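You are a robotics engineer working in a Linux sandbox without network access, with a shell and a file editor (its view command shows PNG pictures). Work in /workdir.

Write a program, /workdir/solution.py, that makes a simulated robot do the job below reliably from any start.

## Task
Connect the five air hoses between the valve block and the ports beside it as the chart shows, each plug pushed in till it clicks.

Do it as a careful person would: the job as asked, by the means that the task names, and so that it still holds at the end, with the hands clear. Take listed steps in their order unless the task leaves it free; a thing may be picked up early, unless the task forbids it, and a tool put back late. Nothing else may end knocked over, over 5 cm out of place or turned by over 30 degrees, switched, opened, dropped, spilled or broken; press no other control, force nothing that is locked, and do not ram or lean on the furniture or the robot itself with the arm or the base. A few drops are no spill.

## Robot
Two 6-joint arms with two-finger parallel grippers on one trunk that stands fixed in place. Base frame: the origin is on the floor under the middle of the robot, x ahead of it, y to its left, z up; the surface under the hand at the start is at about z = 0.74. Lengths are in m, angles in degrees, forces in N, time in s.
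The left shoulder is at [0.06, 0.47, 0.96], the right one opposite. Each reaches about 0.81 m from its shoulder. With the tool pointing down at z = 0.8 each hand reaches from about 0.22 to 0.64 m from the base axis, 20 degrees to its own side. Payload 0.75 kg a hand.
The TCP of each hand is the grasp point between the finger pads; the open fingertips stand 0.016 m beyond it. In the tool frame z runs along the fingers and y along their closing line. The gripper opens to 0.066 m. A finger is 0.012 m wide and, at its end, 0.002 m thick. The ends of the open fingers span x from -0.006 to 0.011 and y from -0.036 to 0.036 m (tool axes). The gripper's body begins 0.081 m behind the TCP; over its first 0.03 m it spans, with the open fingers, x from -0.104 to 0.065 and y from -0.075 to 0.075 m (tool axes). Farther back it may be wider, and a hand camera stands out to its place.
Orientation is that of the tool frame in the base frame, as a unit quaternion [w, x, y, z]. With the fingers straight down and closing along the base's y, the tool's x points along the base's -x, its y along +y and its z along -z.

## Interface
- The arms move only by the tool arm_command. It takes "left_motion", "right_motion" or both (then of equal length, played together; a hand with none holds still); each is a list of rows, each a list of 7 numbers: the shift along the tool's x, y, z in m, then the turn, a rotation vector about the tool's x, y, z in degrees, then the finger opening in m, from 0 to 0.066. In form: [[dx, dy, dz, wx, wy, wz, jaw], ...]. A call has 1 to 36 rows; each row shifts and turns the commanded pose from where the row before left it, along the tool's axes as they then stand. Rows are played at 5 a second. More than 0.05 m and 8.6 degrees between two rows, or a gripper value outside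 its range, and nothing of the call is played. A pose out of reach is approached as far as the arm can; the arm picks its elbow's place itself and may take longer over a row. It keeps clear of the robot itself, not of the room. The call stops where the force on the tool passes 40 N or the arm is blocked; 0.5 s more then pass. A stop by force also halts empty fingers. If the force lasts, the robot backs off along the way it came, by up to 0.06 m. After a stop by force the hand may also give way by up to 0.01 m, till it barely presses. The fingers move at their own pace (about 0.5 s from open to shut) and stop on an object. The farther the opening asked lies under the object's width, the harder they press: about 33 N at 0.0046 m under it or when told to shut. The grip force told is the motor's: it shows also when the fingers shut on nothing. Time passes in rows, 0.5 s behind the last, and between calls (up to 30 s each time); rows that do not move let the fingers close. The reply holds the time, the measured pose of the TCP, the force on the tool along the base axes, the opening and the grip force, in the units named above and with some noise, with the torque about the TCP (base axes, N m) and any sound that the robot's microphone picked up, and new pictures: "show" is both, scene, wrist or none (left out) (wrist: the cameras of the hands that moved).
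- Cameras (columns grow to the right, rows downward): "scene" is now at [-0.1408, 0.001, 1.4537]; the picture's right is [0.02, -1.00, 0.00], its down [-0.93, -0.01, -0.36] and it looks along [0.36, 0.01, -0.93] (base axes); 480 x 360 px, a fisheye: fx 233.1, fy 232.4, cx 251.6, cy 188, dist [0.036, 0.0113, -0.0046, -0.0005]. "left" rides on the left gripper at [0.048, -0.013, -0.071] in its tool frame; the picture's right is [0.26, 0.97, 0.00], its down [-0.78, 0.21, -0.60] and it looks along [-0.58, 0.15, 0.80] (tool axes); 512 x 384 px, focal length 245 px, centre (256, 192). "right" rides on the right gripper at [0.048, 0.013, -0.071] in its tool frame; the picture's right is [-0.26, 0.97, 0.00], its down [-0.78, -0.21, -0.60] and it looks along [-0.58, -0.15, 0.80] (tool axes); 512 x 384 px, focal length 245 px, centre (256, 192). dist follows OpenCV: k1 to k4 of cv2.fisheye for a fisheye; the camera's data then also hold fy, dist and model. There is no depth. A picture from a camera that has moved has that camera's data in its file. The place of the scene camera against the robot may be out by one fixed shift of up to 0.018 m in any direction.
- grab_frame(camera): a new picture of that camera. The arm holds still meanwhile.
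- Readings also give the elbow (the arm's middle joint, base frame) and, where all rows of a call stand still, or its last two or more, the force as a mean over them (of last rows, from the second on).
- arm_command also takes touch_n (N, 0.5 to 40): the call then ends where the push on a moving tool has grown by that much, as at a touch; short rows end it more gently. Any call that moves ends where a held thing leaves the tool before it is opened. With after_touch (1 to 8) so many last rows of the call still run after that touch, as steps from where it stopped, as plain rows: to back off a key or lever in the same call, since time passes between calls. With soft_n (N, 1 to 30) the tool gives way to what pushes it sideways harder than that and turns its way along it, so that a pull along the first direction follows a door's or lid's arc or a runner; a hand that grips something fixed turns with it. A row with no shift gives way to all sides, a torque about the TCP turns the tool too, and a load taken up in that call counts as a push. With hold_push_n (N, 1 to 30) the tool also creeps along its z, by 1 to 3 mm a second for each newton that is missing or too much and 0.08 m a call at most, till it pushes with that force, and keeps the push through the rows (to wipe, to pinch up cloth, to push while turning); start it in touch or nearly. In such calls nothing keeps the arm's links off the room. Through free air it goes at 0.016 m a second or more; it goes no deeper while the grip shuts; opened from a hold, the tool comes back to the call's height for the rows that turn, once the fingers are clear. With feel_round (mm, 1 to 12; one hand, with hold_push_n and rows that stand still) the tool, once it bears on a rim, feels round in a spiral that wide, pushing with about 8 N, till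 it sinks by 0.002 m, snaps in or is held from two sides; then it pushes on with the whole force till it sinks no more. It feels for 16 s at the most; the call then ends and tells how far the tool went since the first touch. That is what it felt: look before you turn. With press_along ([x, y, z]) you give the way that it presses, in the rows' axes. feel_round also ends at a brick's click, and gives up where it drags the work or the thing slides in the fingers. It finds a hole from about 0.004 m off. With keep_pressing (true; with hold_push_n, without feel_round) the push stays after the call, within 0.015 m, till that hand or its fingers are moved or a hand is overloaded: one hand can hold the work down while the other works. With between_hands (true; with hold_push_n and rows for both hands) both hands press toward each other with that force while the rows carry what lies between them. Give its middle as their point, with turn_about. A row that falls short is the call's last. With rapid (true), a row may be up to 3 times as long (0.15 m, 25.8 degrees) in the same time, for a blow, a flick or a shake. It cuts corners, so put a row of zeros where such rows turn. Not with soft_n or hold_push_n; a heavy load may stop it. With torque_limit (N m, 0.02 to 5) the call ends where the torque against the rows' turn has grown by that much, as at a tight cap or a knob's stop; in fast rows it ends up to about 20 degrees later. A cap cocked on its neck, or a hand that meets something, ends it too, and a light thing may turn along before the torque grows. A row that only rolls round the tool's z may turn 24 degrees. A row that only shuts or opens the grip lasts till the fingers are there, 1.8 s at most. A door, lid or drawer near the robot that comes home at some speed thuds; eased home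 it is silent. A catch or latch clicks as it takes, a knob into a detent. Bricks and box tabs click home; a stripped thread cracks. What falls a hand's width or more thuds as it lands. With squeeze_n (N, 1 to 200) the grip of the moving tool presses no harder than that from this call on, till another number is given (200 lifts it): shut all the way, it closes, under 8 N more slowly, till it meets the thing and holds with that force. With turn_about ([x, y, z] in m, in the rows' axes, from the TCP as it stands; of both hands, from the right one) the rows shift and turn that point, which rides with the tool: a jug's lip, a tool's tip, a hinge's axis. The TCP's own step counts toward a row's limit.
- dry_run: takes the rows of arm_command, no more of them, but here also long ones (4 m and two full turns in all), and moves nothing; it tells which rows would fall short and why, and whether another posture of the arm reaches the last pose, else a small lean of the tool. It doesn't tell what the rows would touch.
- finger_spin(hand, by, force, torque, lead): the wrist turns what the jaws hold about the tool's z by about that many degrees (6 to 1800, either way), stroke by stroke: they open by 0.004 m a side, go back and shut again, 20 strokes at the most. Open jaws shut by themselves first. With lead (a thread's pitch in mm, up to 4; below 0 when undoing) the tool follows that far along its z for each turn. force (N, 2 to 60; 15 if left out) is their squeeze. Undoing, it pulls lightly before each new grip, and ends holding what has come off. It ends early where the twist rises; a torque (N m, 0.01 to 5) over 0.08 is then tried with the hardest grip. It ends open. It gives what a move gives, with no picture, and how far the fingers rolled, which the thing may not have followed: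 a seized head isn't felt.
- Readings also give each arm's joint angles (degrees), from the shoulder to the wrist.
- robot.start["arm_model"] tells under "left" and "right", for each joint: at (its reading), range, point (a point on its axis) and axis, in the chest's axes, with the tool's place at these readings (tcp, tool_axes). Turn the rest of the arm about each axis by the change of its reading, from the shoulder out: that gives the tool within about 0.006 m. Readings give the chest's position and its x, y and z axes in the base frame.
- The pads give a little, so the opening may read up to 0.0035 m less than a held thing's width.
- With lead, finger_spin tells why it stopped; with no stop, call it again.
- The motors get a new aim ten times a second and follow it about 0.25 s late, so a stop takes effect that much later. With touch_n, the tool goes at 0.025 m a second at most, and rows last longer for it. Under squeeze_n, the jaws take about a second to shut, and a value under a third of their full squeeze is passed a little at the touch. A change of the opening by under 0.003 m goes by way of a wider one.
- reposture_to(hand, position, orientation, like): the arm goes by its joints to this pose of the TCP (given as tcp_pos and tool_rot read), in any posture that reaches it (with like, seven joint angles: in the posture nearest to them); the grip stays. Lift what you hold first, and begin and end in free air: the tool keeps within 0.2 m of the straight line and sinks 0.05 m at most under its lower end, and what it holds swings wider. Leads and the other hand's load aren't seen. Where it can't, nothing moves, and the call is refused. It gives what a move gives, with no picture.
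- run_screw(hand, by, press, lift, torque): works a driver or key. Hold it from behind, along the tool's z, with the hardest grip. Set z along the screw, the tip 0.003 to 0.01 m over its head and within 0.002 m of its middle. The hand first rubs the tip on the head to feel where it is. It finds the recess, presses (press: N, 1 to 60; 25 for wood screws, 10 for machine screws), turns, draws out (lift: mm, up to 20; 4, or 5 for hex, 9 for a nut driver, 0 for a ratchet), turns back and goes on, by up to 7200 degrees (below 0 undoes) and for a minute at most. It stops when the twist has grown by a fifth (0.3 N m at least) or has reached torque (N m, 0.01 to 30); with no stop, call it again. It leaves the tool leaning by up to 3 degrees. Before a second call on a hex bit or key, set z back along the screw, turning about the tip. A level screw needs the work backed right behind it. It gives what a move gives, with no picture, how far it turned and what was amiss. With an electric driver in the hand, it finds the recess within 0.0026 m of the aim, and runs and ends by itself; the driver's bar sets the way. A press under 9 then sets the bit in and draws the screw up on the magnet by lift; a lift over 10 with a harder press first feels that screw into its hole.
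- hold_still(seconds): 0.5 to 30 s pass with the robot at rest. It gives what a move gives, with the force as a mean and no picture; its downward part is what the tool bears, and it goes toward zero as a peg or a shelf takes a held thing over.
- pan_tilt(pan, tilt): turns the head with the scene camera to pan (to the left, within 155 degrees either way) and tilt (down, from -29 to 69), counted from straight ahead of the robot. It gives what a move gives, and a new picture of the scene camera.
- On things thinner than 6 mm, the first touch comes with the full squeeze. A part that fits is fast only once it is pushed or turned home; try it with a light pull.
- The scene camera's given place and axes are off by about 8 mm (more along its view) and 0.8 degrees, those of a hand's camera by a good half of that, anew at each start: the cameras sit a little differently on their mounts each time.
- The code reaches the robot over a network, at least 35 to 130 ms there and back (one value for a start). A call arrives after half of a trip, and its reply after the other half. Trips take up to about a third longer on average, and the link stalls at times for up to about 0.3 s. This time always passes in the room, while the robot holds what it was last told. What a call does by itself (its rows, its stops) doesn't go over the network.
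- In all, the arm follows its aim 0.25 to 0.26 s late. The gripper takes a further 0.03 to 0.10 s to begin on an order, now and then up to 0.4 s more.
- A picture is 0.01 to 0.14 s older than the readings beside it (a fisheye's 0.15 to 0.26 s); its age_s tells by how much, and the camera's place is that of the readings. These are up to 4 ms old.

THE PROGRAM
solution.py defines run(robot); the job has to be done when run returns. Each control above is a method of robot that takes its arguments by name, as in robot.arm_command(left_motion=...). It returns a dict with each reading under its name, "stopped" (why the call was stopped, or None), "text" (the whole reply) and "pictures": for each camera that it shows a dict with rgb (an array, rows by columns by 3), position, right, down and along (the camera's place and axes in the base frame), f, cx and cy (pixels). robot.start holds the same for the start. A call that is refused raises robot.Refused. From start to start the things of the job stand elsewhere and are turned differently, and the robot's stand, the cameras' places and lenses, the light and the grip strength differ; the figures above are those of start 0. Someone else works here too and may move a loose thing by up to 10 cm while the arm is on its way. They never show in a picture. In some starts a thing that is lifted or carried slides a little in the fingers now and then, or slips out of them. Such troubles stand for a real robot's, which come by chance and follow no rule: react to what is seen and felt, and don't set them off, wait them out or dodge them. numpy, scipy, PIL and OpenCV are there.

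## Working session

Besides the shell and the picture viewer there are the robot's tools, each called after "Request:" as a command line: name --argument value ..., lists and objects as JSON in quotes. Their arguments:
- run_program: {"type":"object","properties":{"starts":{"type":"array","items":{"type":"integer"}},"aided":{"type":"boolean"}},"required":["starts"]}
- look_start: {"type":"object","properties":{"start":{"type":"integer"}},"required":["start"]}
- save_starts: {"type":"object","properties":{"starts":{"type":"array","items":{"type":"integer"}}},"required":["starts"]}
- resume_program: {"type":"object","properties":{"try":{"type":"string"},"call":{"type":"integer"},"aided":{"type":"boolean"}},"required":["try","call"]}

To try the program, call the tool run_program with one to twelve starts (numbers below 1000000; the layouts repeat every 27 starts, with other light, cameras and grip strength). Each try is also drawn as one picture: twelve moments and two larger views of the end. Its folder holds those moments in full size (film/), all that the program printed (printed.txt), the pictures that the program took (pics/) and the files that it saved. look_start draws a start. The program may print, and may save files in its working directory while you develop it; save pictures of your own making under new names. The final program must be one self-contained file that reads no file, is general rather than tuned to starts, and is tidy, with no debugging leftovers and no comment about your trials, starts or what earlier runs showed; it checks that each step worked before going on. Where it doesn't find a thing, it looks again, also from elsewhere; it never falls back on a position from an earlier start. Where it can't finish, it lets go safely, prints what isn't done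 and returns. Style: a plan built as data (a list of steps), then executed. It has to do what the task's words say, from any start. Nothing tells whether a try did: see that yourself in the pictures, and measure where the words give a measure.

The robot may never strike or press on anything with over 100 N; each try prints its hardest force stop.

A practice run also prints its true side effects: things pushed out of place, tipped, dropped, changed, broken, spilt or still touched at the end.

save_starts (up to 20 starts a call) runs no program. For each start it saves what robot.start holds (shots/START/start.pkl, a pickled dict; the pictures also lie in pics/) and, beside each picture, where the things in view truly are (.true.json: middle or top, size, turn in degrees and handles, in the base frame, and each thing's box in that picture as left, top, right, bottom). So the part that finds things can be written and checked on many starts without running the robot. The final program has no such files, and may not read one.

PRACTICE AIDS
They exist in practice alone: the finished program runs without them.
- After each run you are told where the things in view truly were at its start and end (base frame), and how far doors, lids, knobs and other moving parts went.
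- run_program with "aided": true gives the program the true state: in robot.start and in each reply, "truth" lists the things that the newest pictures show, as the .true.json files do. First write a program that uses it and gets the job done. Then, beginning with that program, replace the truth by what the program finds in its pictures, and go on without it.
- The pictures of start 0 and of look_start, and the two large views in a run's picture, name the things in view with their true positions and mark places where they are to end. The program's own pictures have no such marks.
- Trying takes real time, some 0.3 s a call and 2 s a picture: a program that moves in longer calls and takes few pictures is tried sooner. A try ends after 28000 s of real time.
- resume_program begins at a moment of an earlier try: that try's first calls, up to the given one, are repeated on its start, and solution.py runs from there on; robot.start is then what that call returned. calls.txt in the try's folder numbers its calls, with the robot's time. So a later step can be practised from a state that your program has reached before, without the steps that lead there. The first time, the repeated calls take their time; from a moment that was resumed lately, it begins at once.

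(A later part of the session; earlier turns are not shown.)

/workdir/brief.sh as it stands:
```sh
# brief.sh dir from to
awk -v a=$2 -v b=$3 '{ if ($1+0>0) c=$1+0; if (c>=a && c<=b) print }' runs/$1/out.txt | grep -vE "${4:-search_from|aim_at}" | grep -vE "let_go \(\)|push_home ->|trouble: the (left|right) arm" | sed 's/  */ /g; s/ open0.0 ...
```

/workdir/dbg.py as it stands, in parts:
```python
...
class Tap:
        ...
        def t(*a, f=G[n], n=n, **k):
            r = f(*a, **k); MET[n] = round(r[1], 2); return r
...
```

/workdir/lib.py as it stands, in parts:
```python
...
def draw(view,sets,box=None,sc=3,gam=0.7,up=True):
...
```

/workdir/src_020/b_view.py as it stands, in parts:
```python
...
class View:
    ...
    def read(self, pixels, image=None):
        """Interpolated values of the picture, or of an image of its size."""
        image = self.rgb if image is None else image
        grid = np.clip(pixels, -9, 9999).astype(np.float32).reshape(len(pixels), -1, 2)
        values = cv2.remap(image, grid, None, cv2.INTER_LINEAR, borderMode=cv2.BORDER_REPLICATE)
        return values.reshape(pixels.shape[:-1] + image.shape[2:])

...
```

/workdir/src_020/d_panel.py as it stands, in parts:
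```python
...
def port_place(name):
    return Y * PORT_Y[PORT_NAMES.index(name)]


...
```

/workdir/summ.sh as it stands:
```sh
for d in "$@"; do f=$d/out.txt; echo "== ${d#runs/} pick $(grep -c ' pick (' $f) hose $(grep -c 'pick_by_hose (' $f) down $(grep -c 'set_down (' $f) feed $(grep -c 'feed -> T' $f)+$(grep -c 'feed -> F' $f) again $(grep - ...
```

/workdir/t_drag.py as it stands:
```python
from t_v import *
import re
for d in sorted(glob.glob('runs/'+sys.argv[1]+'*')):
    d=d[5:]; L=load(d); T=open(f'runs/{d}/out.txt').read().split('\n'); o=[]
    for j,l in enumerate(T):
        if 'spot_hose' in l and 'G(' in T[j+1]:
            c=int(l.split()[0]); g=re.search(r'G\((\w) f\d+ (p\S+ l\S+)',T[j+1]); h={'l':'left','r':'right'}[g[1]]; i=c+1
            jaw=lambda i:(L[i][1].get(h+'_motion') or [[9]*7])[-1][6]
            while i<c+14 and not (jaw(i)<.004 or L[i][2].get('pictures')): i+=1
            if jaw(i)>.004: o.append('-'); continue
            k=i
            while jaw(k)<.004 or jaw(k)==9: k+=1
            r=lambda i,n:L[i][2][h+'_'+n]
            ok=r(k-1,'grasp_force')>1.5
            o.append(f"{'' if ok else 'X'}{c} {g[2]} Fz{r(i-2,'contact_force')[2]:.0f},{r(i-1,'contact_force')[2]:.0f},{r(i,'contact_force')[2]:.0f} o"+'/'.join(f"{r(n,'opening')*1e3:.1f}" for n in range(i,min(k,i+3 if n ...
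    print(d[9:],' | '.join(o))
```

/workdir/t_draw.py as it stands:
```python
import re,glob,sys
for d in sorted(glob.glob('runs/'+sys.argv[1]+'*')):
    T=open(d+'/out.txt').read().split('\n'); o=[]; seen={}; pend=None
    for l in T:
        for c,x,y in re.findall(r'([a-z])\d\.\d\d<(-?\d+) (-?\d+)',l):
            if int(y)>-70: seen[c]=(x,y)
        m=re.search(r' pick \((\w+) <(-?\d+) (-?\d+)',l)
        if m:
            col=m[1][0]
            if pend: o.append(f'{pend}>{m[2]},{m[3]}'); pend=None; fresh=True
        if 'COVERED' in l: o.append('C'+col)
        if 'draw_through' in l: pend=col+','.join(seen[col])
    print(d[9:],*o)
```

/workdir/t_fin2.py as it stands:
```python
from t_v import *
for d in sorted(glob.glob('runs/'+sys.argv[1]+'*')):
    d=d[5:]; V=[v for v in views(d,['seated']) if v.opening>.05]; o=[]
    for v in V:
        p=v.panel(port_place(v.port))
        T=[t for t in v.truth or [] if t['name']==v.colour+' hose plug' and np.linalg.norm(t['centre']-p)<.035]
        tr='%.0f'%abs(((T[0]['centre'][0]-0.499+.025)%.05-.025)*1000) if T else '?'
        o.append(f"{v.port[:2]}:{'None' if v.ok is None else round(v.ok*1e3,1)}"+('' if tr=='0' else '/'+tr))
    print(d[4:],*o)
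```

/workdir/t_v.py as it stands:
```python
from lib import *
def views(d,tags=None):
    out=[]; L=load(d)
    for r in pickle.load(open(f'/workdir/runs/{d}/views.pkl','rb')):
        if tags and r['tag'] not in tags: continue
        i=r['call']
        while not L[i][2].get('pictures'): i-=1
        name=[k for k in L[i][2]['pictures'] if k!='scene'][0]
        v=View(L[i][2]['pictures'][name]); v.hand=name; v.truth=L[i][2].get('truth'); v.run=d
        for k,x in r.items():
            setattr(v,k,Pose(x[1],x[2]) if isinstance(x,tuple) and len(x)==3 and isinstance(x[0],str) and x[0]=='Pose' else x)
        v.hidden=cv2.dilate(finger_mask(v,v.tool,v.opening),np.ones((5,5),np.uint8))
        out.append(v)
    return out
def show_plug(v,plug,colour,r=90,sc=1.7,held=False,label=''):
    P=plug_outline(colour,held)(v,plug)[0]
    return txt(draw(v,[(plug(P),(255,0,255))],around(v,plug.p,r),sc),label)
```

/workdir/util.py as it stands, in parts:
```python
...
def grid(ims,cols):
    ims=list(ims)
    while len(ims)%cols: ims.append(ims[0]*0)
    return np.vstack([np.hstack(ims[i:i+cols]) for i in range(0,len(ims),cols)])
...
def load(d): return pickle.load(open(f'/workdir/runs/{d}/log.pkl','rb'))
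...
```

Request:
run_program --starts '[1,2,3,4,5,8,10,11,12,16]' --aided true

```text
start 1: the program ran to its end; ended at 1444 s after 636 calls; force stops 0; side effects: none; picture: runs/021_start1/film.png
truly, at the start (base frame, m): blue air hose middle [0.481, 0.16, 0.744]; blue hose plug middle [0.498, 0.391, 0.748], turned 178.0 degrees; blue hose plug middle [0.475, -0.071, 0.748], turned -170.0 degrees; white air hose middle [0.488, 0.087, 0.744]; white hose plug middle [0.487, 0.319, 0.748], turned 180.0 degrees; white hose plug middle [0.487, -0.145, 0.748], turned 179.0 degrees; red air hose middle [0.433, 0.063, 0.743]; red hose plug middle [0.414, 0.295, 0.748], turned -175.0 degrees; red hose plug middle [0.452, -0.169, 0.748], turned -175.0 degrees; green air hose middle [0.441, -0.063, 0.743]; green hose plug middle [0.43, 0.167, 0.752], turned -167.0 degrees; green hose plug middle [0.419, -0.295, 0.748], turned 173.0 degrees; yellow air hose middle [0.291, 0.174, 0.743]; yellow hose plug middle [0.291, 0.407, 0.748], turned 180.0 degrees; yellow hose plug middle [0.29, -0.059, 0.748], turned 180.0 degrees
truly, at the end (base frame, m): blue air hose middle [0.397, 0.221, 0.758]; blue hose plug middle [0.499, 0.345, 0.785], turned 90.0 degrees; blue hose plug middle [0.499, 0.125, 0.785], turned -90.0 degrees; white air hose middle [0.403, 0.045, 0.768]; white hose plug middle [0.498, 0.169, 0.785], turned -88.0 degrees; white hose plug middle [0.498, -0.095, 0.785], turned -89.0 degrees; red air hose middle [0.441, 0.127, 0.758]; red hose plug middle [0.499, 0.08, 0.785], turned -90.0 degrees; green air hose middle [0.382, -0.1, 0.762]; green hose plug middle [0.499, -0.01, 0.784], turned -88.0 degrees; yellow air hose middle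 [0.393, -0.097, 0.765]; yellow hose plug middle [0.499, 0.035, 0.785], turned 90.0 degrees; red-banded pack middle [0.307, -0.474, 0.765], turned 0.0 degrees; blue-banded pack middle [0.392, -0.474, 0.765], turned 0.0 degrees; yellow-banded pack middle [0.477, -0.474, 0.765], turned 0.0 degrees; green-banded pack middle [0.562, -0.474, 0.765], turned 0.0 degrees

start 2: the program ran to its end; ended at 1215 s after 524 calls; force stops 0; side effects: none; picture: runs/021_start2/film.png
truly, at the start (base frame, m): blue air hose middle [0.536, -0.12, 0.743]; blue hose plug middle [0.552, 0.112, 0.748], turned 176.0 degrees; blue hose plug middle [0.519, -0.353, 0.748], turned 176.0 degrees; white air hose middle [0.48, -0.129, 0.743]; white hose plug middle [0.476, 0.104, 0.748], turned -179.0 degrees; white hose plug middle [0.485, -0.362, 0.748], turned -179.0 degrees; red air hose middle [0.413, -0.046, 0.743]; red hose plug middle [0.417, 0.187, 0.748], turned 179.0 degrees; red hose plug middle [0.409, -0.279, 0.748], turned 179.0 degrees; green air hose middle [0.358, -0.244, 0.743]; green hose plug middle [0.387, -0.013, 0.748], turned 173.0 degrees; green hose plug middle [0.329, -0.475, 0.748], turned 173.0 degrees; yellow air hose middle [0.332, -0.125, 0.743]; yellow hose plug middle [0.336, 0.108, 0.748], turned 179.0 degrees; yellow hose plug middle [0.328, -0.358, 0.748], turned 179.0 degrees; blue-banded pack middle [0.442, -0.674, 0.765], turned 0.0 degrees
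truly, at the end (base frame, m): blue air hose middle [0.438, 0.04, 0.761]; blue hose plug middle [0.549, 0.145, 0.784], turned 90.0 degrees; blue hose plug middle [0.549, -0.075, 0.785], turned -91.0 degrees; white air hose middle [0.446, -0.162, 0.759]; white hose plug middle [0.549, -0.03, 0.784], turned 90.0 degrees; white hose plug middle [0.549, -0.295, 0.785], turned -90.0 degrees; red air hose middle [0.435, -0.05, 0.763]; red hose plug middle [0.549, 0.055, 0.785], turned 89.0 degrees; green air hose middle [0.432, -0.29, 0.759]; green hose plug middle [0.549, -0.36, 0.785], turned -90.0 degrees; yellow air hose middle [0.443, -0.296, 0.765]; yellow hose plug middle [0.549, -0.425, 0.785], turned -90.0 degrees; red-banded pack middle [0.357, -0.674, 0.765], turned 0.0 degrees; five-cup stack middle [0.57, 0.53, 0.773], turned -115.0 degrees; blue-banded pack middle [0.442, -0.674, 0.765], turned 0.0 degrees; yellow-banded pack middle [0.527, -0.674, 0.765], turned 0.0 degrees

start 3: the program crashed; ended at 848 s after 413 calls; force stops 1, the hardest at 40 N; side effects: none; picture: runs/021_start3/film.png
truly, at the start (base frame, m): blue air hose middle [0.478, -0.03, 0.743]; blue hose plug middle [0.462, 0.203, 0.748], turned -176.0 degrees; blue hose plug middle [0.494, -0.262, 0.748], turned -176.0 degrees; white air hose middle [0.414, -0.007, 0.743]; white hose plug middle [0.419, 0.226, 0.748], turned 179.0 degrees; white hose plug middle [0.409, -0.24, 0.748], turned 179.0 degrees; red air hose middle [0.337, 0.046, 0.744]; red hose plug middle [0.339, 0.279, 0.748], turned -180.0 degrees; red hose plug middle [0.339, -0.186, 0.748], turned -172.0 degrees; green air hose middle [0.34, -0.059, 0.743]; green hose plug middle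 [0.308, 0.17, 0.748], turned -175.0 degrees; green hose plug middle [0.364, -0.289, 0.748], turned -179.0 degrees; yellow air hose middle [0.287, 0.02, 0.743]; yellow hose plug middle [0.294, 0.253, 0.748], turned 178.0 degrees; yellow hose plug middle [0.28, -0.213, 0.748], turned 178.0 degrees; air line chart middle [0.713, 0.069, 0.923], turned -100.0 degrees
truly, at the end (base frame, m): blue air hose middle [0.387, 0.135, 0.76]; blue hose plug middle [0.499, 0.245, 0.785], turned 90.0 degrees; white air hose middle [0.396, -0.063, 0.759]; red air hose middle [0.382, 0.067, 0.761]; red hose plug middle [0.499, 0.155, 0.785], turned 90.0 degrees; green air hose middle [0.39, -0.214, 0.762]; yellow air hose middle [0.32, -0.169, 0.744]; yellow hose plug middle [0.298, 0.057, 0.748], turned -173.0 degrees; yellow hose plug middle [0.408, -0.329, 0.748], turned -90.0 degrees; blue-banded pack middle [0.392, -0.574, 0.765], turned 0.0 degrees; yellow-banded pack middle [0.477, -0.574, 0.765], turned 0.0 degrees; red-banded pack middle [0.307, -0.574, 0.765], turned 0.0 degrees; green-banded pack middle [0.562, -0.574, 0.765], turned 0.0 degrees; five-cup stack middle [0.52, 0.63, 0.773], turned -115.0 degrees; stiff clear sleeve middle [0.64, 0.595, 0.819], turned -90.0 degrees
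, *a, **k)
             ~^^^^^^^^^^^^
  File "solution.py", line 782, in go
    raise Stuck(f"the {self.name} arm was {stopped}")
<run_path>.Stuck: the right arm was stopped in row 1 (right hand): the force on the tool passed its limit at 40 N (the readings are from after the stop); the commanded pose is now the measured one

During handling of the above exception, another exception occurred:

Traceback (most recent call last):
  File "solution.py", line 1747, in run
    main(TAP); print('real', round(time.time() - t0), 'cpu', round(time.process_time()))
    ~~~~^^^^^
  File "solution.py", line 1633, in run
    if not job.attempt(getattr(job, action), *arguments) and essential:
           ~~~~~~~~~~~^^^^^^^^^^^^^^^^^^^^^^^^^^^^^^^^^^
  File "solution.py", line 1561, in attempt
    action(*arguments)
    ~~~~~~^^^^^^^^^^^^
  File "solution.py", line 1599, in connect
    self.attempt(self.connect_end if self.last_seen[colour] else self.bring_out, colour, ports)
    ~~~~~~~~~~~~^^^^^^^^^^^^^^^^^^^^^^^^^^^^^^^^^^^^^^^^^^^^^^^^^^^^^^^^^^^^^^^^^^^^^^^^^^^^^^^
  File "solution.py", line 1567, in attempt
    self.attempt(self.let_go)
    ~~~~~~~~~~~~^^^^^^^^^^^^^
  File "solution.py", line 1561, in attempt
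    action(*arguments)
    ~~~~~~^^^^^^^^^^^^
  File "solution.py", line 1683, in g
    try: r = f(s, *a, **k)
             ~^^^^^^^^^^^^
  File "solution.py", line 1556, in let_go
    self.release(hand.pose.R[:, 2] * -0.03)
    ~~~~~~~~~~~~^^^^^^^^^^^^^^^^^^^^^^^^^^^
  File "solution.py", line 1402, in release
    return hand.go(hand.pose.shifted(retreat), pace=0.4, free=False, look=True)
           ~~~~~~~^^^^^^^^^^^^^^^^^^^^^^^^^^^^^^^^^^^^^^^^^^^^^^^^^^^^^^^^^^^^^
  File "solution.py", line 1688, in g
    x = after(s, r, *a, **k) if after else short(r)
        ~~~~~^^^^^^^^^^^^^^^
  File "solution.py", line 1732, in go
    FEED.append('%.1f,%.1f,%.1f' % tuple(JOB.tip_at(*FP) * 1000) + ('P%.0f' % np.linalg.norm(s.push) if s.push.any() else '') + '*' * s.clicked); return
                                         ~~~~~~~~~~^^^^^
  File "solution.py", line 1417, in tip_at
    return (panel.inv() * self.holder.pose * self.held)(TIP) - port_place(port)
                          ^^^^^^^^^^^^^^^^
AttributeError: 'NoneType' object has no attribute 'pose'

start 4: the program ran to its end; ended at 1084 s after 497 calls; force stops 0; side effects: none; picture: runs/021_start4/film.png
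truly, at the start (base frame, m): blue air hose middle [0.469, 0.085, 0.743]; blue hose plug middle [0.473, 0.318, 0.748], turned 179.0 degrees; blue hose plug middle [0.465, -0.148, 0.748], turned 179.0 degrees; white air hose middle [0.433, -0.165, 0.743]; white hose plug middle [0.455, 0.067, 0.748], turned 178.0 degrees; white hose plug middle [0.401, -0.396, 0.748], turned 172.0 degrees; red air hose middle [0.431, 0.0, 0.744]; red hose plug middle [0.423, 0.233, 0.748], turned -179.0 degrees; red hose plug middle [0.466, -0.228, 0.748], turned -159.0 degrees; green air hose middle [0.354, 0.042, 0.743]; green hose plug middle [0.326, 0.274, 0.748], turned -173.0 degrees; green hose plug middle [0.383, -0.189, 0.748], turned -173.0 degrees; yellow air hose middle [0.278, 0.062, 0.743]; yellow hose plug middle [0.281, 0.295, 0.748], turned 179.0 degrees; yellow hose plug middle [0.276, -0.171, 0.748], turned 179.0 degrees
truly, at the end (base frame, m): blue air hose middle [0.388, 0.13, 0.759]; blue hose plug middle [0.499, 0.025, 0.785], turned -90.0 degrees; white air hose middle [0.402, -0.074, 0.763]; white hose plug middle [0.499, 0.07, 0.785], turned 89.0 degrees; white hose plug middle [0.499, -0.195, 0.785], turned -90.0 degrees; red air hose middle [0.419, 0.024, 0.765]; red hose plug middle [0.499, 0.155, 0.785], turned -90.0 degrees; red hose plug middle [0.499, -0.02, 0.785], turned -91.0 degrees; green air hose middle [0.382, -0.185, 0.759]; green hose plug middle [0.499, -0.11, 0.785], turned 90.0 degrees; green hose plug middle [0.499, -0.26, 0.785], turned -90.0 degrees; yellow air hose middle [0.393, -0.196, 0.765]; yellow hose plug middle [0.499, -0.065, 0.785], turned 90.0 degrees; yellow hose plug middle [0.499, -0.325, 0.785], turned -90.0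 degrees; red-banded pack middle [0.307, -0.574, 0.765], turned 0.0 degrees; blue-banded pack middle [0.392, -0.574, 0.765], turned 0.0 degrees

start 5: the program ran to its end; ended at 1185 s after 501 calls; force stops 0; side effects: none; picture: runs/021_start5/film.png
truly, at the start (base frame, m): blue air hose middle [0.467, -0.029, 0.744]; blue hose plug middle [0.476, 0.201, 0.748], turned 170.0 degrees; blue hose plug middle [0.441, -0.254, 0.748], turned 158.0 degrees; white air hose middle [0.422, -0.184, 0.743]; white hose plug middle [0.498, 0.035, 0.748], turned 162.0 degrees; white hose plug middle [0.359, -0.408, 0.748], turned 163.0 degrees; red air hose middle [0.389, 0.017, 0.743]; red hose plug middle [0.394, 0.25, 0.748], turned 179.0 degrees; red hose plug middle [0.383, -0.216, 0.748], turned 179.0 degrees; green air hose middle [0.356, -0.079, 0.743]; green hose plug middle [0.34, 0.153, 0.748], turned -176.0 degrees; green hose plug middle [0.371, -0.312, 0.748], turned -176.0 degrees; yellow air hose middle [0.278, 0.019, 0.743]; yellow hose plug middle [0.279, 0.252, 0.748], turned 180.0 degrees; yellow hose plug middle [0.278, -0.214, 0.748], turned 180.0 degrees; air line chart middle [0.713, -0.051, 0.923], turned -100.0 degrees
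truly, at the end (base frame, m): blue air hose middle [0.398, 0.102, 0.757]; blue hose plug middle [0.498, 0.195, 0.784], turned 90.0 degrees; blue hose plug middle [0.499, -0.025, 0.785], turned -90.0 degrees; white air hose middle [0.395, -0.111, 0.761]; white hose plug middle [0.499, 0.02, 0.785], turned 89.0 degrees; red air hose middle [0.39, -0.001, 0.762]; red hose plug middle [0.498, 0.105, 0.785], turned 89.0 degrees; red hose plug middle [0.499, -0.07, 0.785], turned -90.0 degrees; green air hose middle [0.381, -0.236, 0.76]; green hose plug middle [0.499, -0.31, 0.785], turned -90.0 degrees; yellow air hose middle [0.393, -0.246, 0.765]; yellow hose plug middle [0.499, -0.115, 0.785], turned 90.0 degrees; yellow hose plug middle [0.499, -0.375, 0.785], turned -90.0 degrees; red-banded pack middle [0.307, -0.624, 0.765], turned 0.0 degrees; blue-banded pack middle [0.392, -0.624, 0.765], turned 0.0 degrees; five-cup stack middle [0.52, 0.58, 0.773], turned -115.0 degrees

start 8: the program ran to its end; ended at 1096 s after 510 calls; force stops 0; side effects: none; picture: runs/021_start8/film.png
truly, at the start (base frame, m): blue air hose middle [0.456, 0.081, 0.743]; blue hose plug middle [0.461, 0.314, 0.748], turned 179.0 degrees; blue hose plug middle [0.45, -0.152, 0.748], turned 179.0 degrees; white air hose middle [0.468, -0.077, 0.743]; white hose plug middle [0.474, 0.156, 0.748], turned 178.0 degrees; white hose plug middle [0.462, -0.31, 0.748], turned 178.0 degrees; red air hose middle [0.398, 0.091, 0.743]; red hose plug middle [0.423, 0.323, 0.748], turned 174.0 degrees; red hose plug middle [0.372, -0.141, 0.748], turned 174.0 degrees; green air hose middle [0.419, -0.069, 0.743]; green hose plug middle [0.418, 0.164, 0.748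], turned -180.0 degrees; green hose plug middle [0.421, -0.302, 0.748], turned -180.0 degrees; yellow air hose middle [0.303, -0.08, 0.743]; yellow hose plug middle [0.296, 0.153, 0.748], turned -178.0 degrees; yellow hose plug middle [0.31, -0.313, 0.748], turned -178.0 degrees
truly, at the end (base frame, m): blue air hose middle [0.389, 0.122, 0.761]; blue hose plug middle [0.499, 0.025, 0.785], turned -90.0 degrees; white air hose middle [0.395, -0.059, 0.761]; white hose plug middle [0.499, 0.07, 0.785], turned 90.0 degrees; red air hose middle [0.384, 0.056, 0.76]; red hose plug middle [0.499, 0.155, 0.785], turned 90.0 degrees; red hose plug middle [0.499, -0.02, 0.785], turned -90.0 degrees; green air hose middle [0.383, -0.196, 0.76]; green hose plug middle [0.499, -0.11, 0.785], turned 90.0 degrees; yellow air hose middle [0.393, -0.195, 0.766]; yellow hose plug middle [0.499, -0.065, 0.785], turned 90.0 degrees; yellow hose plug middle [0.499, -0.325, 0.785], turned -90.0 degrees; red-banded pack middle [0.307, -0.574, 0.765], turned 0.0 degrees; blue-banded pack middle [0.392, -0.574, 0.765], turned 0.0 degrees; yellow-banded pack middle [0.477, -0.574, 0.765], turned 0.0 degrees; green-banded pack middle [0.562, -0.574, 0.765], turned 0.0 degrees

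start 10: the program ran to its end; ended at 992 s after 465 calls; force stops 0; side effects: none; picture: runs/021_start10/film.png
truly, at the start (base frame, m): blue air hose middle [0.48, -0.031, 0.743]; blue hose plug middle [0.479, 0.202, 0.748], turned -180.0 degrees; blue hose plug middle [0.48, -0.264, 0.748], turned -180.0 degrees; white air hose middle [0.436, -0.159, 0.743]; white hose plug middle [0.419, 0.073, 0.748], turned -176.0 degrees; white hose plug middle [0.454, -0.392, 0.748], turned -176.0 degrees; red air hose middle [0.372, 0.033, 0.744]; red hose plug middle [0.368, 0.263, 0.748], turned -171.0 degrees; red hose plug middle [0.327, -0.193, 0.748], turned 168.0 degrees; green air hose middle [0.343, -0.097, 0.744]; green hose plug middle [0.257, 0.116, 0.748], turned -142.0 degrees; green hose plug middle [0.382, -0.325, 0.748], turned -173.0 degrees; yellow air hose middle [0.311, 0.014, 0.743]; yellow hose plug middle [0.327, 0.246, 0.748], turned 178.0 degrees; yellow hose plug middle [0.294, -0.218, 0.748], turned 176.0 degrees
truly, at the end (base frame, m): blue air hose middle [0.387, 0.135, 0.762]; blue hose plug middle [0.499, 0.025, 0.785], turned -90.0 degrees; white air hose middle [0.396, -0.062, 0.759]; white hose plug middle [0.499, 0.07, 0.785], turned 90.0 degrees; red air hose middle [0.382, 0.064, 0.76]; red hose plug middle [0.499, 0.155, 0.785], turned 90.0 degrees; red hose plug middle [0.499, -0.02, 0.785], turned -90.0 degrees; green air hose middle [0.383, -0.178, 0.759]; green hose plug middle [0.499, -0.11, 0.785], turned 90.0 degrees; yellow air hose middle [0.393, -0.198, 0.764]; yellow hose plug middle [0.499, -0.065, 0.785], turned 90.0 degrees; yellow hose plug middle [0.499, -0.325, 0.785], turned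 -90.0 degrees; red-banded pack middle [0.307, -0.574, 0.765], turned 0.0 degrees; blue-banded pack middle [0.392, -0.574, 0.765], turned 0.0 degrees; yellow-banded pack middle [0.477, -0.574, 0.765], turned 0.0 degrees; green-banded pack middle [0.562, -0.574, 0.765], turned 0.0 degrees

start 11: the program ran to its end; ended at 1410 s after 605 calls; force stops 1, the hardest at 46 N; side effects: none; picture: runs/021_start11/film.png
truly, at the start (base frame, m): blue air hose middle [0.456, 0.044, 0.743]; blue hose plug middle [0.469, 0.276, 0.748], turned 176.0 degrees; blue hose plug middle [0.44, -0.188, 0.748], turned 171.0 degrees; white air hose middle [0.45, -0.181, 0.744]; white hose plug middle [0.411, 0.048, 0.748], turned -178.0 degrees; white hose plug middle [0.497, -0.409, 0.748], turned -169.0 degrees; red air hose middle [0.434, -0.062, 0.745]; red hose plug middle [0.498, 0.157, 0.748], turned 180.0 degrees; red hose plug middle [0.34, -0.275, 0.748], turned 158.0 degrees; green air hose middle [0.374, -0.211, 0.743]; green hose plug middle [0.338, 0.019, 0.748], turned -173.0 degrees; green hose plug middle [0.41, -0.441, 0.748], turned -172.0 degrees; yellow air hose middle [0.374, -0.079, 0.743]; yellow hose plug middle [0.338, 0.15, 0.748], turned -168.0 degrees; yellow hose plug middle [0.431, -0.304, 0.748], turned -165.0 degrees
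truly, at the end (base frame, m): blue air hose middle [0.388, 0.087, 0.76]; blue hose plug middle [0.499, 0.195, 0.785], turned 90.0 degrees; blue hose plug middle [0.499, -0.025, 0.785], turned -90.0 degrees; white air hose middle [0.404, -0.131, 0.759]; white hose plug middle [0.499, 0.02, 0.785], turned 90.0 degrees; red air hose middle [0.404, 0.016, 0.779]; red hose plug middle [0.499, 0.105, 0.785], turned -54.0 degrees; red hose plug middle [0.499, -0.07, 0.785], turned -79.0 degrees; green air hose middle [0.388, -0.268, 0.764]; green hose plug middle [0.497, -0.31, 0.785], turned -90.0 degrees; yellow air hose middle [0.395, -0.246, 0.76]; yellow hose plug middle [0.499, -0.375, 0.785], turned -89.0 degrees; red-banded pack middle [0.307, -0.624, 0.765], turned 0.0 degrees; blue-banded pack middle [0.392, -0.624, 0.765], turned 0.0 degrees; five-cup stack middle [0.52, 0.58, 0.773], turned -115.0 degrees; yellow-banded pack middle [0.477, -0.624, 0.765], turned 0.0 degrees

start 12: the program ran to its end; ended at 1592 s after 674 calls; force stops 1, the hardest at 46 N; side effects: none; picture: runs/021_start12/film.png
truly, at the start (base frame, m): blue air hose middle [0.468, -0.008, 0.744]; blue hose plug middle [0.512, 0.221, 0.748], turned 170.0 degrees; blue hose plug middle [0.4, -0.23, 0.748], turned 158.0 degrees; white air hose middle [0.454, -0.203, 0.744]; white hose plug middle [0.486, 0.027, 0.748], turned 171.0 degrees; white hose plug middle [0.426, -0.435, 0.748], turned 175.0 degrees; red air hose middle [0.469, -0.126, 0.743]; red hose plug middle [0.471, 0.106, 0.748], turned 176.0 degrees; red hose plug middle [0.491, -0.357, 0.748], turned -172.0 degrees; green air hose middle [0.316, -0.2, 0.743]; green hose plug middle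 [0.337, 0.032, 0.748], turned 175.0 degrees; green hose plug middle [0.296, -0.432, 0.748], turned 175.0 degrees; yellow air hose middle [0.294, -0.052, 0.743]; yellow hose plug middle [0.307, 0.18, 0.748], turned 177.0 degrees; yellow hose plug middle [0.281, -0.285, 0.748], turned 177.0 degrees
truly, at the end (base frame, m): blue air hose middle [0.418, -0.012, 0.763]; blue hose plug middle [0.498, 0.145, 0.785], turned 91.0 degrees; white air hose middle [0.403, -0.169, 0.765]; white hose plug middle [0.499, -0.295, 0.785], turned 91.0 degrees; red air hose middle [0.392, -0.054, 0.774]; red hose plug middle [0.499, 0.055, 0.785], turned -89.0 degrees; green air hose middle [0.383, -0.276, 0.759]; green hose plug middle [0.499, -0.36, 0.785], turned -90.0 degrees; yellow air hose middle [0.393, -0.296, 0.764]; yellow hose plug middle [0.499, -0.425, 0.785], turned -89.0 degrees; five-cup stack middle [0.52, 0.53, 0.773], turned -115.0 degrees; red-banded pack middle [0.307, -0.674, 0.765], turned 0.0 degrees; blue-banded pack middle [0.392, -0.674, 0.765], turned 0.0 degrees; stiff clear sleeve middle [0.64, 0.495, 0.819], turned -90.0 degrees; yellow-banded pack middle [0.477, -0.674, 0.765], turned 0.0 degrees; green-banded pack middle [0.562, -0.674, 0.765], turned 0.0 degrees

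start 16: the program ran to its end; ended at 1015 s after 478 calls; force stops 0; side effects: none; picture: runs/021_start16/film.png
truly, at the start (base frame, m): blue air hose middle [0.477, 0.029, 0.745]; blue hose plug middle [0.491, 0.261, 0.748], turned 176.0 degrees; blue hose plug middle [0.475, -0.204, 0.748], turned 179.0 degrees; white air hose middle [0.434, -0.06, 0.743]; white hose plug middle [0.462, 0.163, 0.748], turned 156.0 degrees; white hose plug middle [0.453, -0.29, 0.748], turned 179.0 degrees; red air hose middle [0.359, 0.085, 0.743]; red hose plug middle [0.34, 0.318, 0.748], turned -175.0 degrees; red hose plug middle [0.378, -0.147, 0.748], turned -175.0 degrees; green air hose middle [0.343, -0.033, 0.743]; green hose plug middle [0.319, 0.199, 0.748], turned -174.0 degrees; green hose plug middle [0.368, -0.264, 0.748], turned -174.0 degrees; yellow air hose middle [0.282, 0.076, 0.743]; yellow hose plug middle [0.299, 0.308, 0.748], turned 176.0 degrees; yellow hose plug middle [0.264, -0.156, 0.748], turned 176.0 degrees
truly, at the end (base frame, m): blue air hose middle [0.388, 0.182, 0.76]; blue hose plug middle [0.499, 0.075, 0.785], turned -90.0 degrees; white air hose middle [0.396, -0.012, 0.759]; white hose plug middle [0.499, 0.12, 0.785], turned 90.0 degrees; red air hose middle [0.381, 0.118, 0.762]; red hose plug middle [0.499, 0.205, 0.785], turned 89.0 degrees; red hose plug middle [0.499, 0.03, 0.785], turned -90.0 degrees; green air hose middle [0.384, -0.123, 0.759]; green hose plug middle [0.499, -0.06, 0.785], turned 89.0 degrees; green hose plug middle [0.499, -0.21, 0.785], turned -90.0 degrees; yellow air hose middle [0.393, -0.145, 0.764]; yellow hose plug middle [0.499, -0.015, 0.785], turned 90.0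 degrees; yellow hose plug middle [0.499, -0.275, 0.785], turned -90.0 degrees; red-banded pack middle [0.307, -0.524, 0.765], turned 0.0 degrees; blue-banded pack middle [0.392, -0.524, 0.765], turned 0.0 degrees; yellow-banded pack middle [0.477, -0.524, 0.765], turned 0.0 degrees
```

```bash
cd /workdir; cp -r src src_021; sh summ.sh runs/021_*; python t_fin2.py 021; python t_draw.py 021
```

```text
== 021_start1 pick 21 hose 6 down 11 feed 10+0 again 1 real 1383 cpu 180
      1  the fingers do not hold the thing
      1  the hose is caught
== 021_start10 pick 15 hose 1 down 4 feed 10+0 again 0 real 962 cpu 123
      1  another hose lies between the fingers
== 021_start11 pick 20 hose 4 down 5 feed 10+0 again 1 real 1384 cpu 158
      1  the fingers do not hold the thing
      1  the left arm was stopped: the held thing left the tool; th
      1  the right arm was sent out of reach
      1  the right arm was stopped: the force on the tool passed 
      1  the right arm was stopped: the held thing left the tool;
== 021_start12 pick 20 hose 7 down 8 feed 10+0 again 5 real 1461 cpu 158
      1  the fingers do not hold the thing
      1  the right arm was stopped: the force on the tool passed i
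      1  the right arm was stopped: the held thing left the tool; 
== 021_start16 pick 16 hose 0 down 6 feed 10+1 again 0 real 983 cpu 120
      1  the left arm was stopped: the held thing left the tool; t
== 021_start2 pick 16 hose 3 down 4 feed 11+0 again 0 real 1124 cpu 139
      1  the fingers do not hold the thing
== 021_start3 pick 11 hose 1 down 2 feed 8+1 again 0  408  let_go ()
      1  the right arm was stopped: the force on the tool passed i
== 021_start4 pick 16 hose 1 down 5 feed 10+0 again 0 real 1068 cpu 131
      1  another hose lies between the fingers
== 021_start5 pick 18 hose 2 down 7 feed 10+0 again 0 real 1165 cpu 153
      1  the red plug is no longer where it was seen
== 021_start8 pick 18 hose 2 down 8 feed 10+0 again 0 real 1097 cpu 134
start1 FO:-0.4 BA:-0.3 1:0.2/1 2:-0.8 3:-0.5 4:0.1 5:-0.8 SU:1.6/2 SU:1.4/2 SU:1.6/2 SU:0.9/1 SU:0.7/1 SU:0.5/1 BL:-0.3 EJ:0.5 FO:-0.5 BA:-0.3 1:-0.1/1 2:-0.9 3:-0.7 4:0.0 5:-0.9 SU:1.0/1 SU:0.1/1 BL:-0.5 EJ:0.3
start10 FO:-0.2 BA:-0.2 1:0.1 2:-0.9 3:-0.9 4:-0.6 5:-0.6 SU:0.4 BL:-0.6 EJ:-0.0
start11 FO:0.3 BA:-0.4 1:0.3 2:-0.6 3:-0.2 4:-0.4 5:-0.1/1 SU:0.2 BL:2.6/3 BL:1.8/3 BL:2.7/3 BL:1.0/2 BL:0.3/2 EJ:0.3 FO:0.4 BA:0.1 1:0.2 2:-0.7 3:-0.3 4:-0.4 5:-0.2/1 SU:0.3 BL:1.0/2 BL:0.3/2 EJ:0.1
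start12 BA:3.1 BA:0.1 BA:0.3 FO:0.5/1 BA:None BA:-0.1 1:0.1 2:3.8/4 2:3.4/4 2:4.1/4 2:3.1/4 2:2.9/4 2:3.6/4 2:2.8/4 2:2.5/4 2:2.8/4 3:-0.6 4:-0.5 5:-0.8 SU:-0.3 BL:-0.6 EJ:-0.0 FO:0.2/1 BA:None BA:0.3 1:-0.2 2:2.7/4 2:2.3/4 2:2.6/4 2:2.5/4 2:2.5/4 2:2.8/4 2:1.4/3 2:1.4/3 2:1.9/3 3:-0.5 4:-0.9 5:-0.8 SU:-0.3 BL:-0.6 EJ:-0.3 FO:0.3/1 BA:None BA:0.1 1:0.0 2:1.7/3 2:1.2/3 2:1.8/3 2:1.0/2 2:1.0/2 2:1.3/2 3:-0.7 4:-0.6 5:-0.8 SU:-0.3 BL:-0.7 EJ:-0.1
start16 SU:-0.0 FO:-0.1 BA:0.0 1:-0.2 2:-0.7 3:-0.3 4:-0.2 5:-0.8 SU:0.2 BL:-0.7 EJ:0.1
start2 FO:None/? FO:None/? FO:None/? BA:0.3 1:1.7 1:-0.1 1:0.2 2:-0.7 3:-0.6 4:-0.4 5:-0.3/1 SU:0.6 BL:-0.5 EJ:0.1 FO:0.2 BA:2.2 BA:-0.2 BA:-0.3 1:0.3 2:-1.0 3:-0.7 4:-0.4 5:-0.3/1 SU:0.6 BL:-0.4 EJ:-0.0
start3
start4 FO:-0.4 BA:-0.3 1:0.0 2:-1.1 3:-1.0 4:-0.4 5:-0.8 SU:-0.1 BL:-0.6 EJ:-0.2
start5 FO:1.3/1 FO:1.1/1 FO:0.7/1 BA:None/1 BA:0.8/1 BA:0.9/1 1:0.5 2:-0.7 3:-0.4 4:-0.5 5:-0.8 SU:0.5 BL:-0.6 EJ:-0.0
start8 FO:-0.4 BA:-0.2 1:-0.1 2:-0.8 3:-0.4 4:-0.7 5:-0.8 SU:0.2 BL:-0.6 EJ:-0.3
start1 w-138,275>-97,61 Cw g-123,62>-63,-6 Cg Cg Cg Cg
start10 r-141,280>-139,229 Cr y-183,264>-222,-26
start11 w-125,151>-138,107 w-134,176>-127,79 g-178,84>-183,-45 y-183,214>-146,-291 Cy Cy y-192,159>-266,-72
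start12 r-208,-51>-128,121 Cr Cw Cw Cw g-174,150>-197,-43 y-206,284>-220,-10
start16 r-171,282>-184,201 y-210,276>-234,-8
start2 r-143,306>-144,214 w-85,233>-80,109 g-184,105>-201,-31
start3 r-172,296>-184,117 w-91,241>-78,125 g-205,186>-210,-28
start4 r-94,266>-119,177 Cw g-184,247>-223,-46
start5 r-116,304>-120,218 Cr g-169,221>-199,-44
start8 r-86,342>-113,193 Cr w-172,191>-114,79 g-96,162>-94,-12 Cg
```

```bash
cd /workdir && sh brief.sh 021_start3 385 420 search_from 220; python t_drag.py 021
```

```text
 385 aim_at -> tip[-13.4 0.1 0.2] d[ 0.2 -0.1 0. ] met0.47 held[5.4 0.1 8.5] p9 met0.65
 386 aim_at -> tip[-25.6 0.1 9.1] d[ 0.2 -0.1 -0.6] met0.77 held[5.4 0.1 8.5] p9 met0.67
 387 aim_at -> tip[-12.9 -0.5 1. ] d[0. 0. 0.] met0.35 held[5.4 0.1 8.5] p9 met0.66
 408 ! None the force on the tool passed its limit 1, the hardest at 40 N
1 76 p0 l-32 Fz16,0,1 o3.6 F3 | 315 p0 l0 Fz11,3,0 o1.7 F32 | 407 p0 l-8 Fz12,10,2 o3.6 F5 | 433 p0 l0 Fz15,4,7 o3.3 F5 | 460 p18 l-4 Fz19,7,4 o3.6 F5 | X485 p0 l4 Fz17,5,5 o3.6/3.6/3.6 F1
10 186 p0 l0 Fz23,11,8 o3.3 F6
11 50 p-12 l-32 Fz26,6,-1 o2.3 F24 | 73 p0 l-24 Fz13,6,1 o3.5 F4 | 450 p0 l0 Fz22,6,-1 o3.8 F1 | 473 p0 l0 Fz26,4,-0 o3.6 F3
12 64 p-12 l-28 Fz24,-0,0 o3.5 F5 | X173 p0 l0 Fz13,5,7 o3.8/3.2/3.2 F2 | 194 p0 l-32 Fz14,1,2 o3.0 F4 | 248 p0 l0 Fz12,7,6 o3.8 F7 | 306 p0 l0 Fz4,13,13 o3.5 F7 | X327 p18 l-4 Fz15,5,0 o3.5/3.5/3.5 F3 | 348 p0 l0 Fz6,16,4 o3.5 F5
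16 
2 54 p0 l-36 Fz12,6,2 o2.5 F22 | X82 p18 l0 Fz15,9,1 o3.7/12.4 F2 | 107 p18 l4 Fz15,9,7 o3.6 F3
3 58 p-12 l-32 Fz24,7,1 o3.6 F3
4 259 p0 l0 Fz16,6,6 o3.7 F5
5 71 p18 l-24 Fz10,5,2 o3.6 F7 | 237 p-12 l0 Fz19,8,1 o3.8 F3
8 215 p0 l0 Fz18,6,3 o3.5 F6 | 381 p0 l0 Fz4,9,10 o3.5 F6
```

```bash
cd /workdir && sh brief.sh 021_start3 340 386 search_from 420 | tail -12; cat > t_end.py <<'E'
from t_v import *
ims=[]
for d in sys.argv[1:]:
    im=cv2.imread(f'runs/{d}/film.png')[600:,:,::-1]
    V=[v for v in views(d,['seated']) if v.opening>.05]
    for port in ('2','SUCK'):
        W=[v for v in V if v.port==port]
        if W: ims.append(txt(draw(W[-1],[],sc=1),f'{d} {port} {W[-1].call}'))
wr('a',grid(ims,2 if len(ims)<5 else 3))
E
python t_end.py 021_start11 021_start12 021_start1
```

```text
 350 pick (yellow <-191 -190 8.1 h-74 t-1> (EJECT -1))
 350 choose -> (True G(r f0 p22 l0 j29 room91 ease24))
 351 spot_plug -> <-191 -190 12.3 h-79 t-3> crowd0.13 err[-5.9 0.8 1.2] -1 tilt90
 351 choose -> (False G(r f0 p22 l0 j29 room91 ease23))
 357 pick -> True held[5.8 0.4 8.3] p19 met0.71 open0.0159 err[-5.5 0.5 -0.2] -0 tilt90
 357 push_home (yellow EJECT)
 358 aim_at -> tip[-55.3 -0.7 40.3] d[ 1.9 -0.5 1.7] met0.64 held[5.1 0.2 8.8] p9 met0.68 open0.0156
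 359 aim_at -> tip[-28. -1.1 7.7] d[ 1.2 0.9 -0.4] met0.77 held[5.4 0.2 8.4] p10 met0.71 open0.0156
 360 aim_at -> tip[-12.5 -1.2 -0.1] d[-0.2 0.4 0.3] met0.45 held[5.3 0.1 8.5] p10 met0.63 open0.0156
 382 feed -> False -9.4,0.3,0.2 -6.9,-0.6,0.8 -4.4,0.0,-0.2 -1.5,0.5,0.1 0.6,0.1,0.0 3.2,-0.4,0.6 6.3,-0.4,0.5 7.2,-0.3,0.5 8.1,-0.4,0.4P2 8.6,-0.6,0.2P4 8.7,-0.7,0.2P6 8.8,-0.7,0.1P8 8.8,-0.7,0.2P10 8.9,-0.7,0.2P12 9.0,-0.7,0.2P14 8.9,-0.7,0.3P16 9.1,-0.8,0.2P18 9.1,-0.8,0.2P20 9.2,-0.8,0.2P22 9.5,-0.9,0.1P22 9.5,-0.9,0.2P22 9.1,-0.6,0.5
 385 aim_at -> tip[-13.4 0.1 0.2] d[ 0.2 -0.1 0. ] met0.47 held[5.4 0.1 8.5] p9 met0.65
 386 aim_at -> tip[-25.6 0.1 9.1] d[ 0.2 -0.1 -0.6] met0.77 held[5.4 0.1 8.5] p9 met0.67
```

View /workdir/v/a.png

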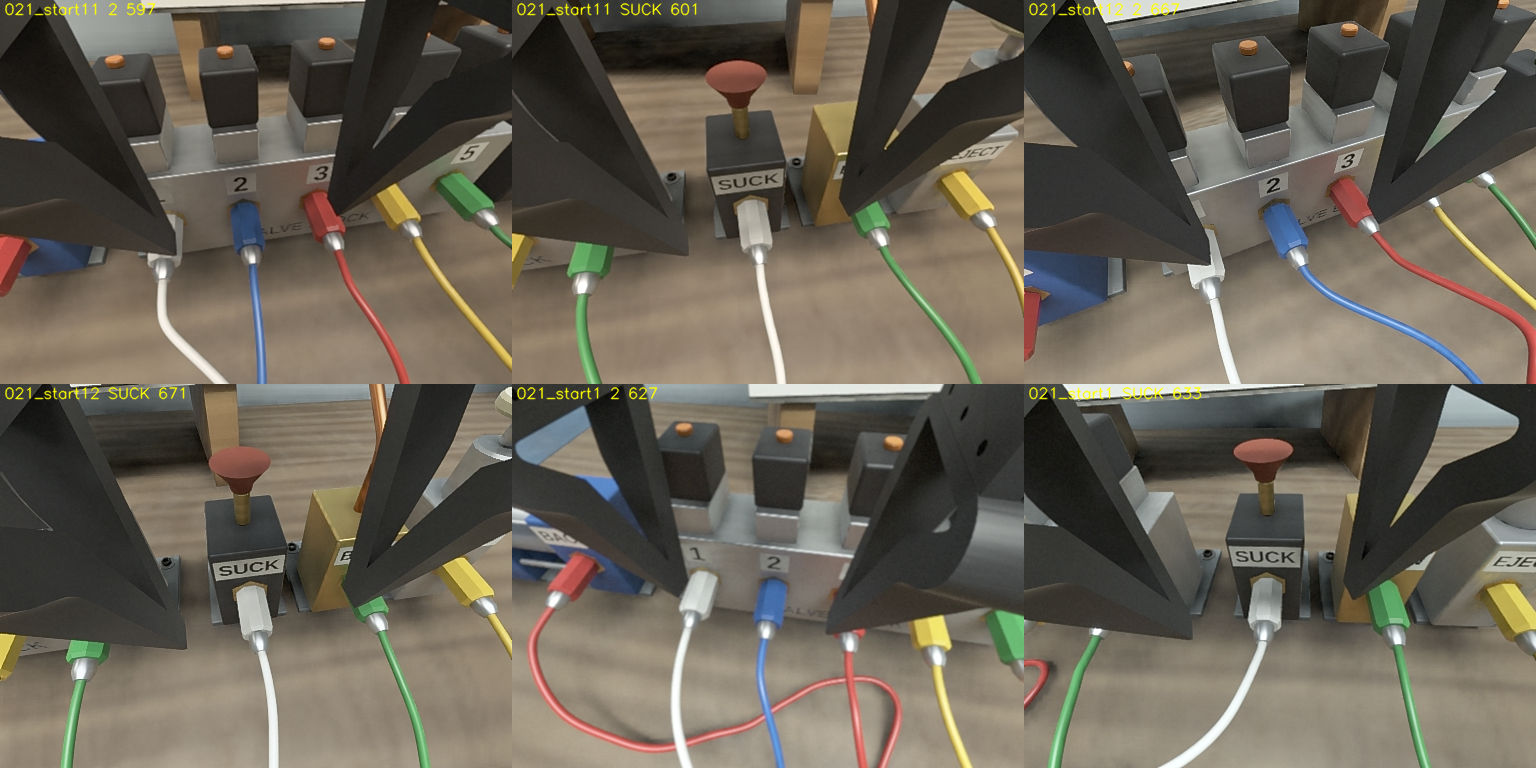

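```bash
cd /workdir && cat > t_hist.py <<'E'
from lib import *
import re
def hist(d,colour,port):
    L=load(d); p=np.array(re.search(r'left n\d+ panel \[(.*?)\]',open(f'runs/{d}/out.txt').read())[1].split(),float)+port_place(port); last=None
    for i,(n,k,r) in enumerate(L):
        if r.get('heard'): print('  ',i,r['heard'],end=';')
        if not r.get('pictures'): continue
        T=[t for t in r.get('truth') or [] if t['name']==colour+' hose plug' and np.linalg.norm(t['centre']-p)<.035]
        if T:
            s=(T[0]['centre'],T[0].get('tilt'))
            if s!=last: print('\n',i,s,T[0]['yaw'],end='')
            last=s
    print()
hist(*sys.argv[1:])
E
python t_hist.py 021_start12 blue 2; python t_hist.py 021_start11 green BLOW;  python t_hist.py 021_start1 white SUCK; grep -n -B3 -A8 "push_again" runs/021_start12/out.txt | head -40 | cut -c1-200
```

```text
   126 snap;   157 snap;
 161 ([0.499, -0.075, 0.785], 91) -90.0
 219 ([0.499, -0.075, 0.785], 90) -90.0   235 snap;   288 snap;
 311 ([0.499, -0.075, 0.785], 91) -90.0
 318 ([0.496, -0.077, 0.785], 91) -86.0
 321 ([0.495, -0.075, 0.785], 89) -89.0
 376 ([0.495, -0.075, 0.785], 90) -89.0   389 snap;   417 snap;   449 snap;   483 snap;   515 snap;   548 snap;
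 573 ([0.495, -0.075, 0.785], 89) -89.0
 588 ([0.495, -0.075, 0.786], 89) -89.0
 633 ([0.496, -0.075, 0.785], 89) -89.0
 663 ([0.497, -0.075, 0.785], 89) -89.0
   139 snap;   172 snap;   205 snap;   236 snap;   311 snap;   343 snap;
 366 ([0.473, -0.309, 0.785], 90) -90.0   380 snap;
 384 ([0.499, -0.31, 0.785], 90) -90.0   413 snap;
 435 ([0.498, -0.31, 0.785], 91) -88.0
 446 ([0.496, -0.311, 0.785], 90) -88.0
 469 ([0.496, -0.31, 0.785], 90) -88.0   516 snap;   558 snap;
 587 ([0.497, -0.31, 0.785], 89) -90.0
   135 snap;   166 snap;   203 snap;   267 snap;
 286 ([0.474, -0.095, 0.786], 91) -90.0   302 snap;
 306 ([0.499, -0.095, 0.785], 91) -90.0   353 snap;   389 snap;
 473 ([0.498, -0.094, 0.785], 90) -95.0
 475 ([0.497, -0.094, 0.785], 90) -92.0   526 snap;   556 snap;   588 snap;
 616 ([0.498, -0.095, 0.785], 90) -89.0
308- 560    plug_in_port -> 2 3.8 [0.498, 0.495]
309- 561    plug_in_port -> 2 3.4 [0.498, 0.495]
310- 562    plug_in_port -> 2 4.1 [0.498, 0.495]
311: 562    push_again (2 0.00381)
312- 562      choose -> (0 right <-505 118 -729.4 h-180 t21>)
313- 563      plug_in_port -> 2 3.9 [0.498, 0.495]
314- 573      plug_in_port -> 2 3.3 [0.498, 0.495]
315- 575    plug_in_port -> 2 3.1 [0.498, 0.495]
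316- 576    plug_in_port -> 2 2.9 [0.498, 0.495]
317- 577    plug_in_port -> 2 3.6 [0.498, 0.495]
318: 577    push_again (2 0.00314)
319- 577      choose -> (0 right <-505 118 -729.4 h-180 t21>)
320- 578      plug_in_port -> 2 3.5 [0.498, 0.495]
321- 588      plug_in_port -> 2 3.3 [0.498, 0.495]
322- 590    plug_in_port -> 2 2.8 [0.498, 0.495]
323- 591    plug_in_port -> 2 2.5 [0.498, 0.495]
324- 592    plug_in_port -> 2 2.8 [0.498, 0.495]
325- 598  check_ports ()
326- 600    go ->  off[ -2.7  -1.6 -11.9] 1 F[-5.1  4.5  0.9] open0.0659 q[37. 44. 67.  1. 70. 32.] want[37. 43. 68.  0. 69. 32.]
--
331- 605    plug_in_port -> 2 2.7 [0.498, 0.495]
332- 606    plug_in_port -> 2 2.3 [0.498, 0.495]
333- 607    plug_in_port -> 2 2.6 [0.498, 0.495]
334: 607    push_again (2 0.00264)
335- 607      choose -> (0 right <-505 118 -729.4 h-180 t21>)
336- 608      plug_in_port -> 2 3.0 [0.498, 0.495]
337- 610      go -> False off[-2.6 -1.7 -0.9] 1 F[-0.6 -0.7  2.4] open0.0289
338- 618      plug_in_port -> 2 2.9 [0.498, 0.495]
339- 620    plug_in_port -> 2 2.5 [0.498, 0.495]
340- 621    plug_in_port -> 2 2.5 [0.498, 0.495]
341- 622    plug_in_port -> 2 2.8 [0.498, 0.495]
342: 622    push_again (2 0.00254)
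343- 622      choose -> (0 right <-505 118 -729.4 h-180 t21>)
344- 623      plug_in_port -> 2 2.7 [0.498, 0.495]
345- 633      plug_in_port -> 2 2.2 [0.498, 0.496]
346- 635    plug_in_port -> 2 1.4 [0.498, 0.496]
347- 636    plug_in_port -> 2 1.4 [0.498, 0.496]
348- 637    plug_in_port -> 2 1.9 [0.498, 0.496]
349- 643  check_ports ()
350- 645    go ->  off[ -4.1  -1.6 -12. ] 2 F[-5.6  4.2  1.1] open0.0659 q[37. 44. 67.  1. 69. 32.] want[37. 43. 68.  0. 69. 32.]
```

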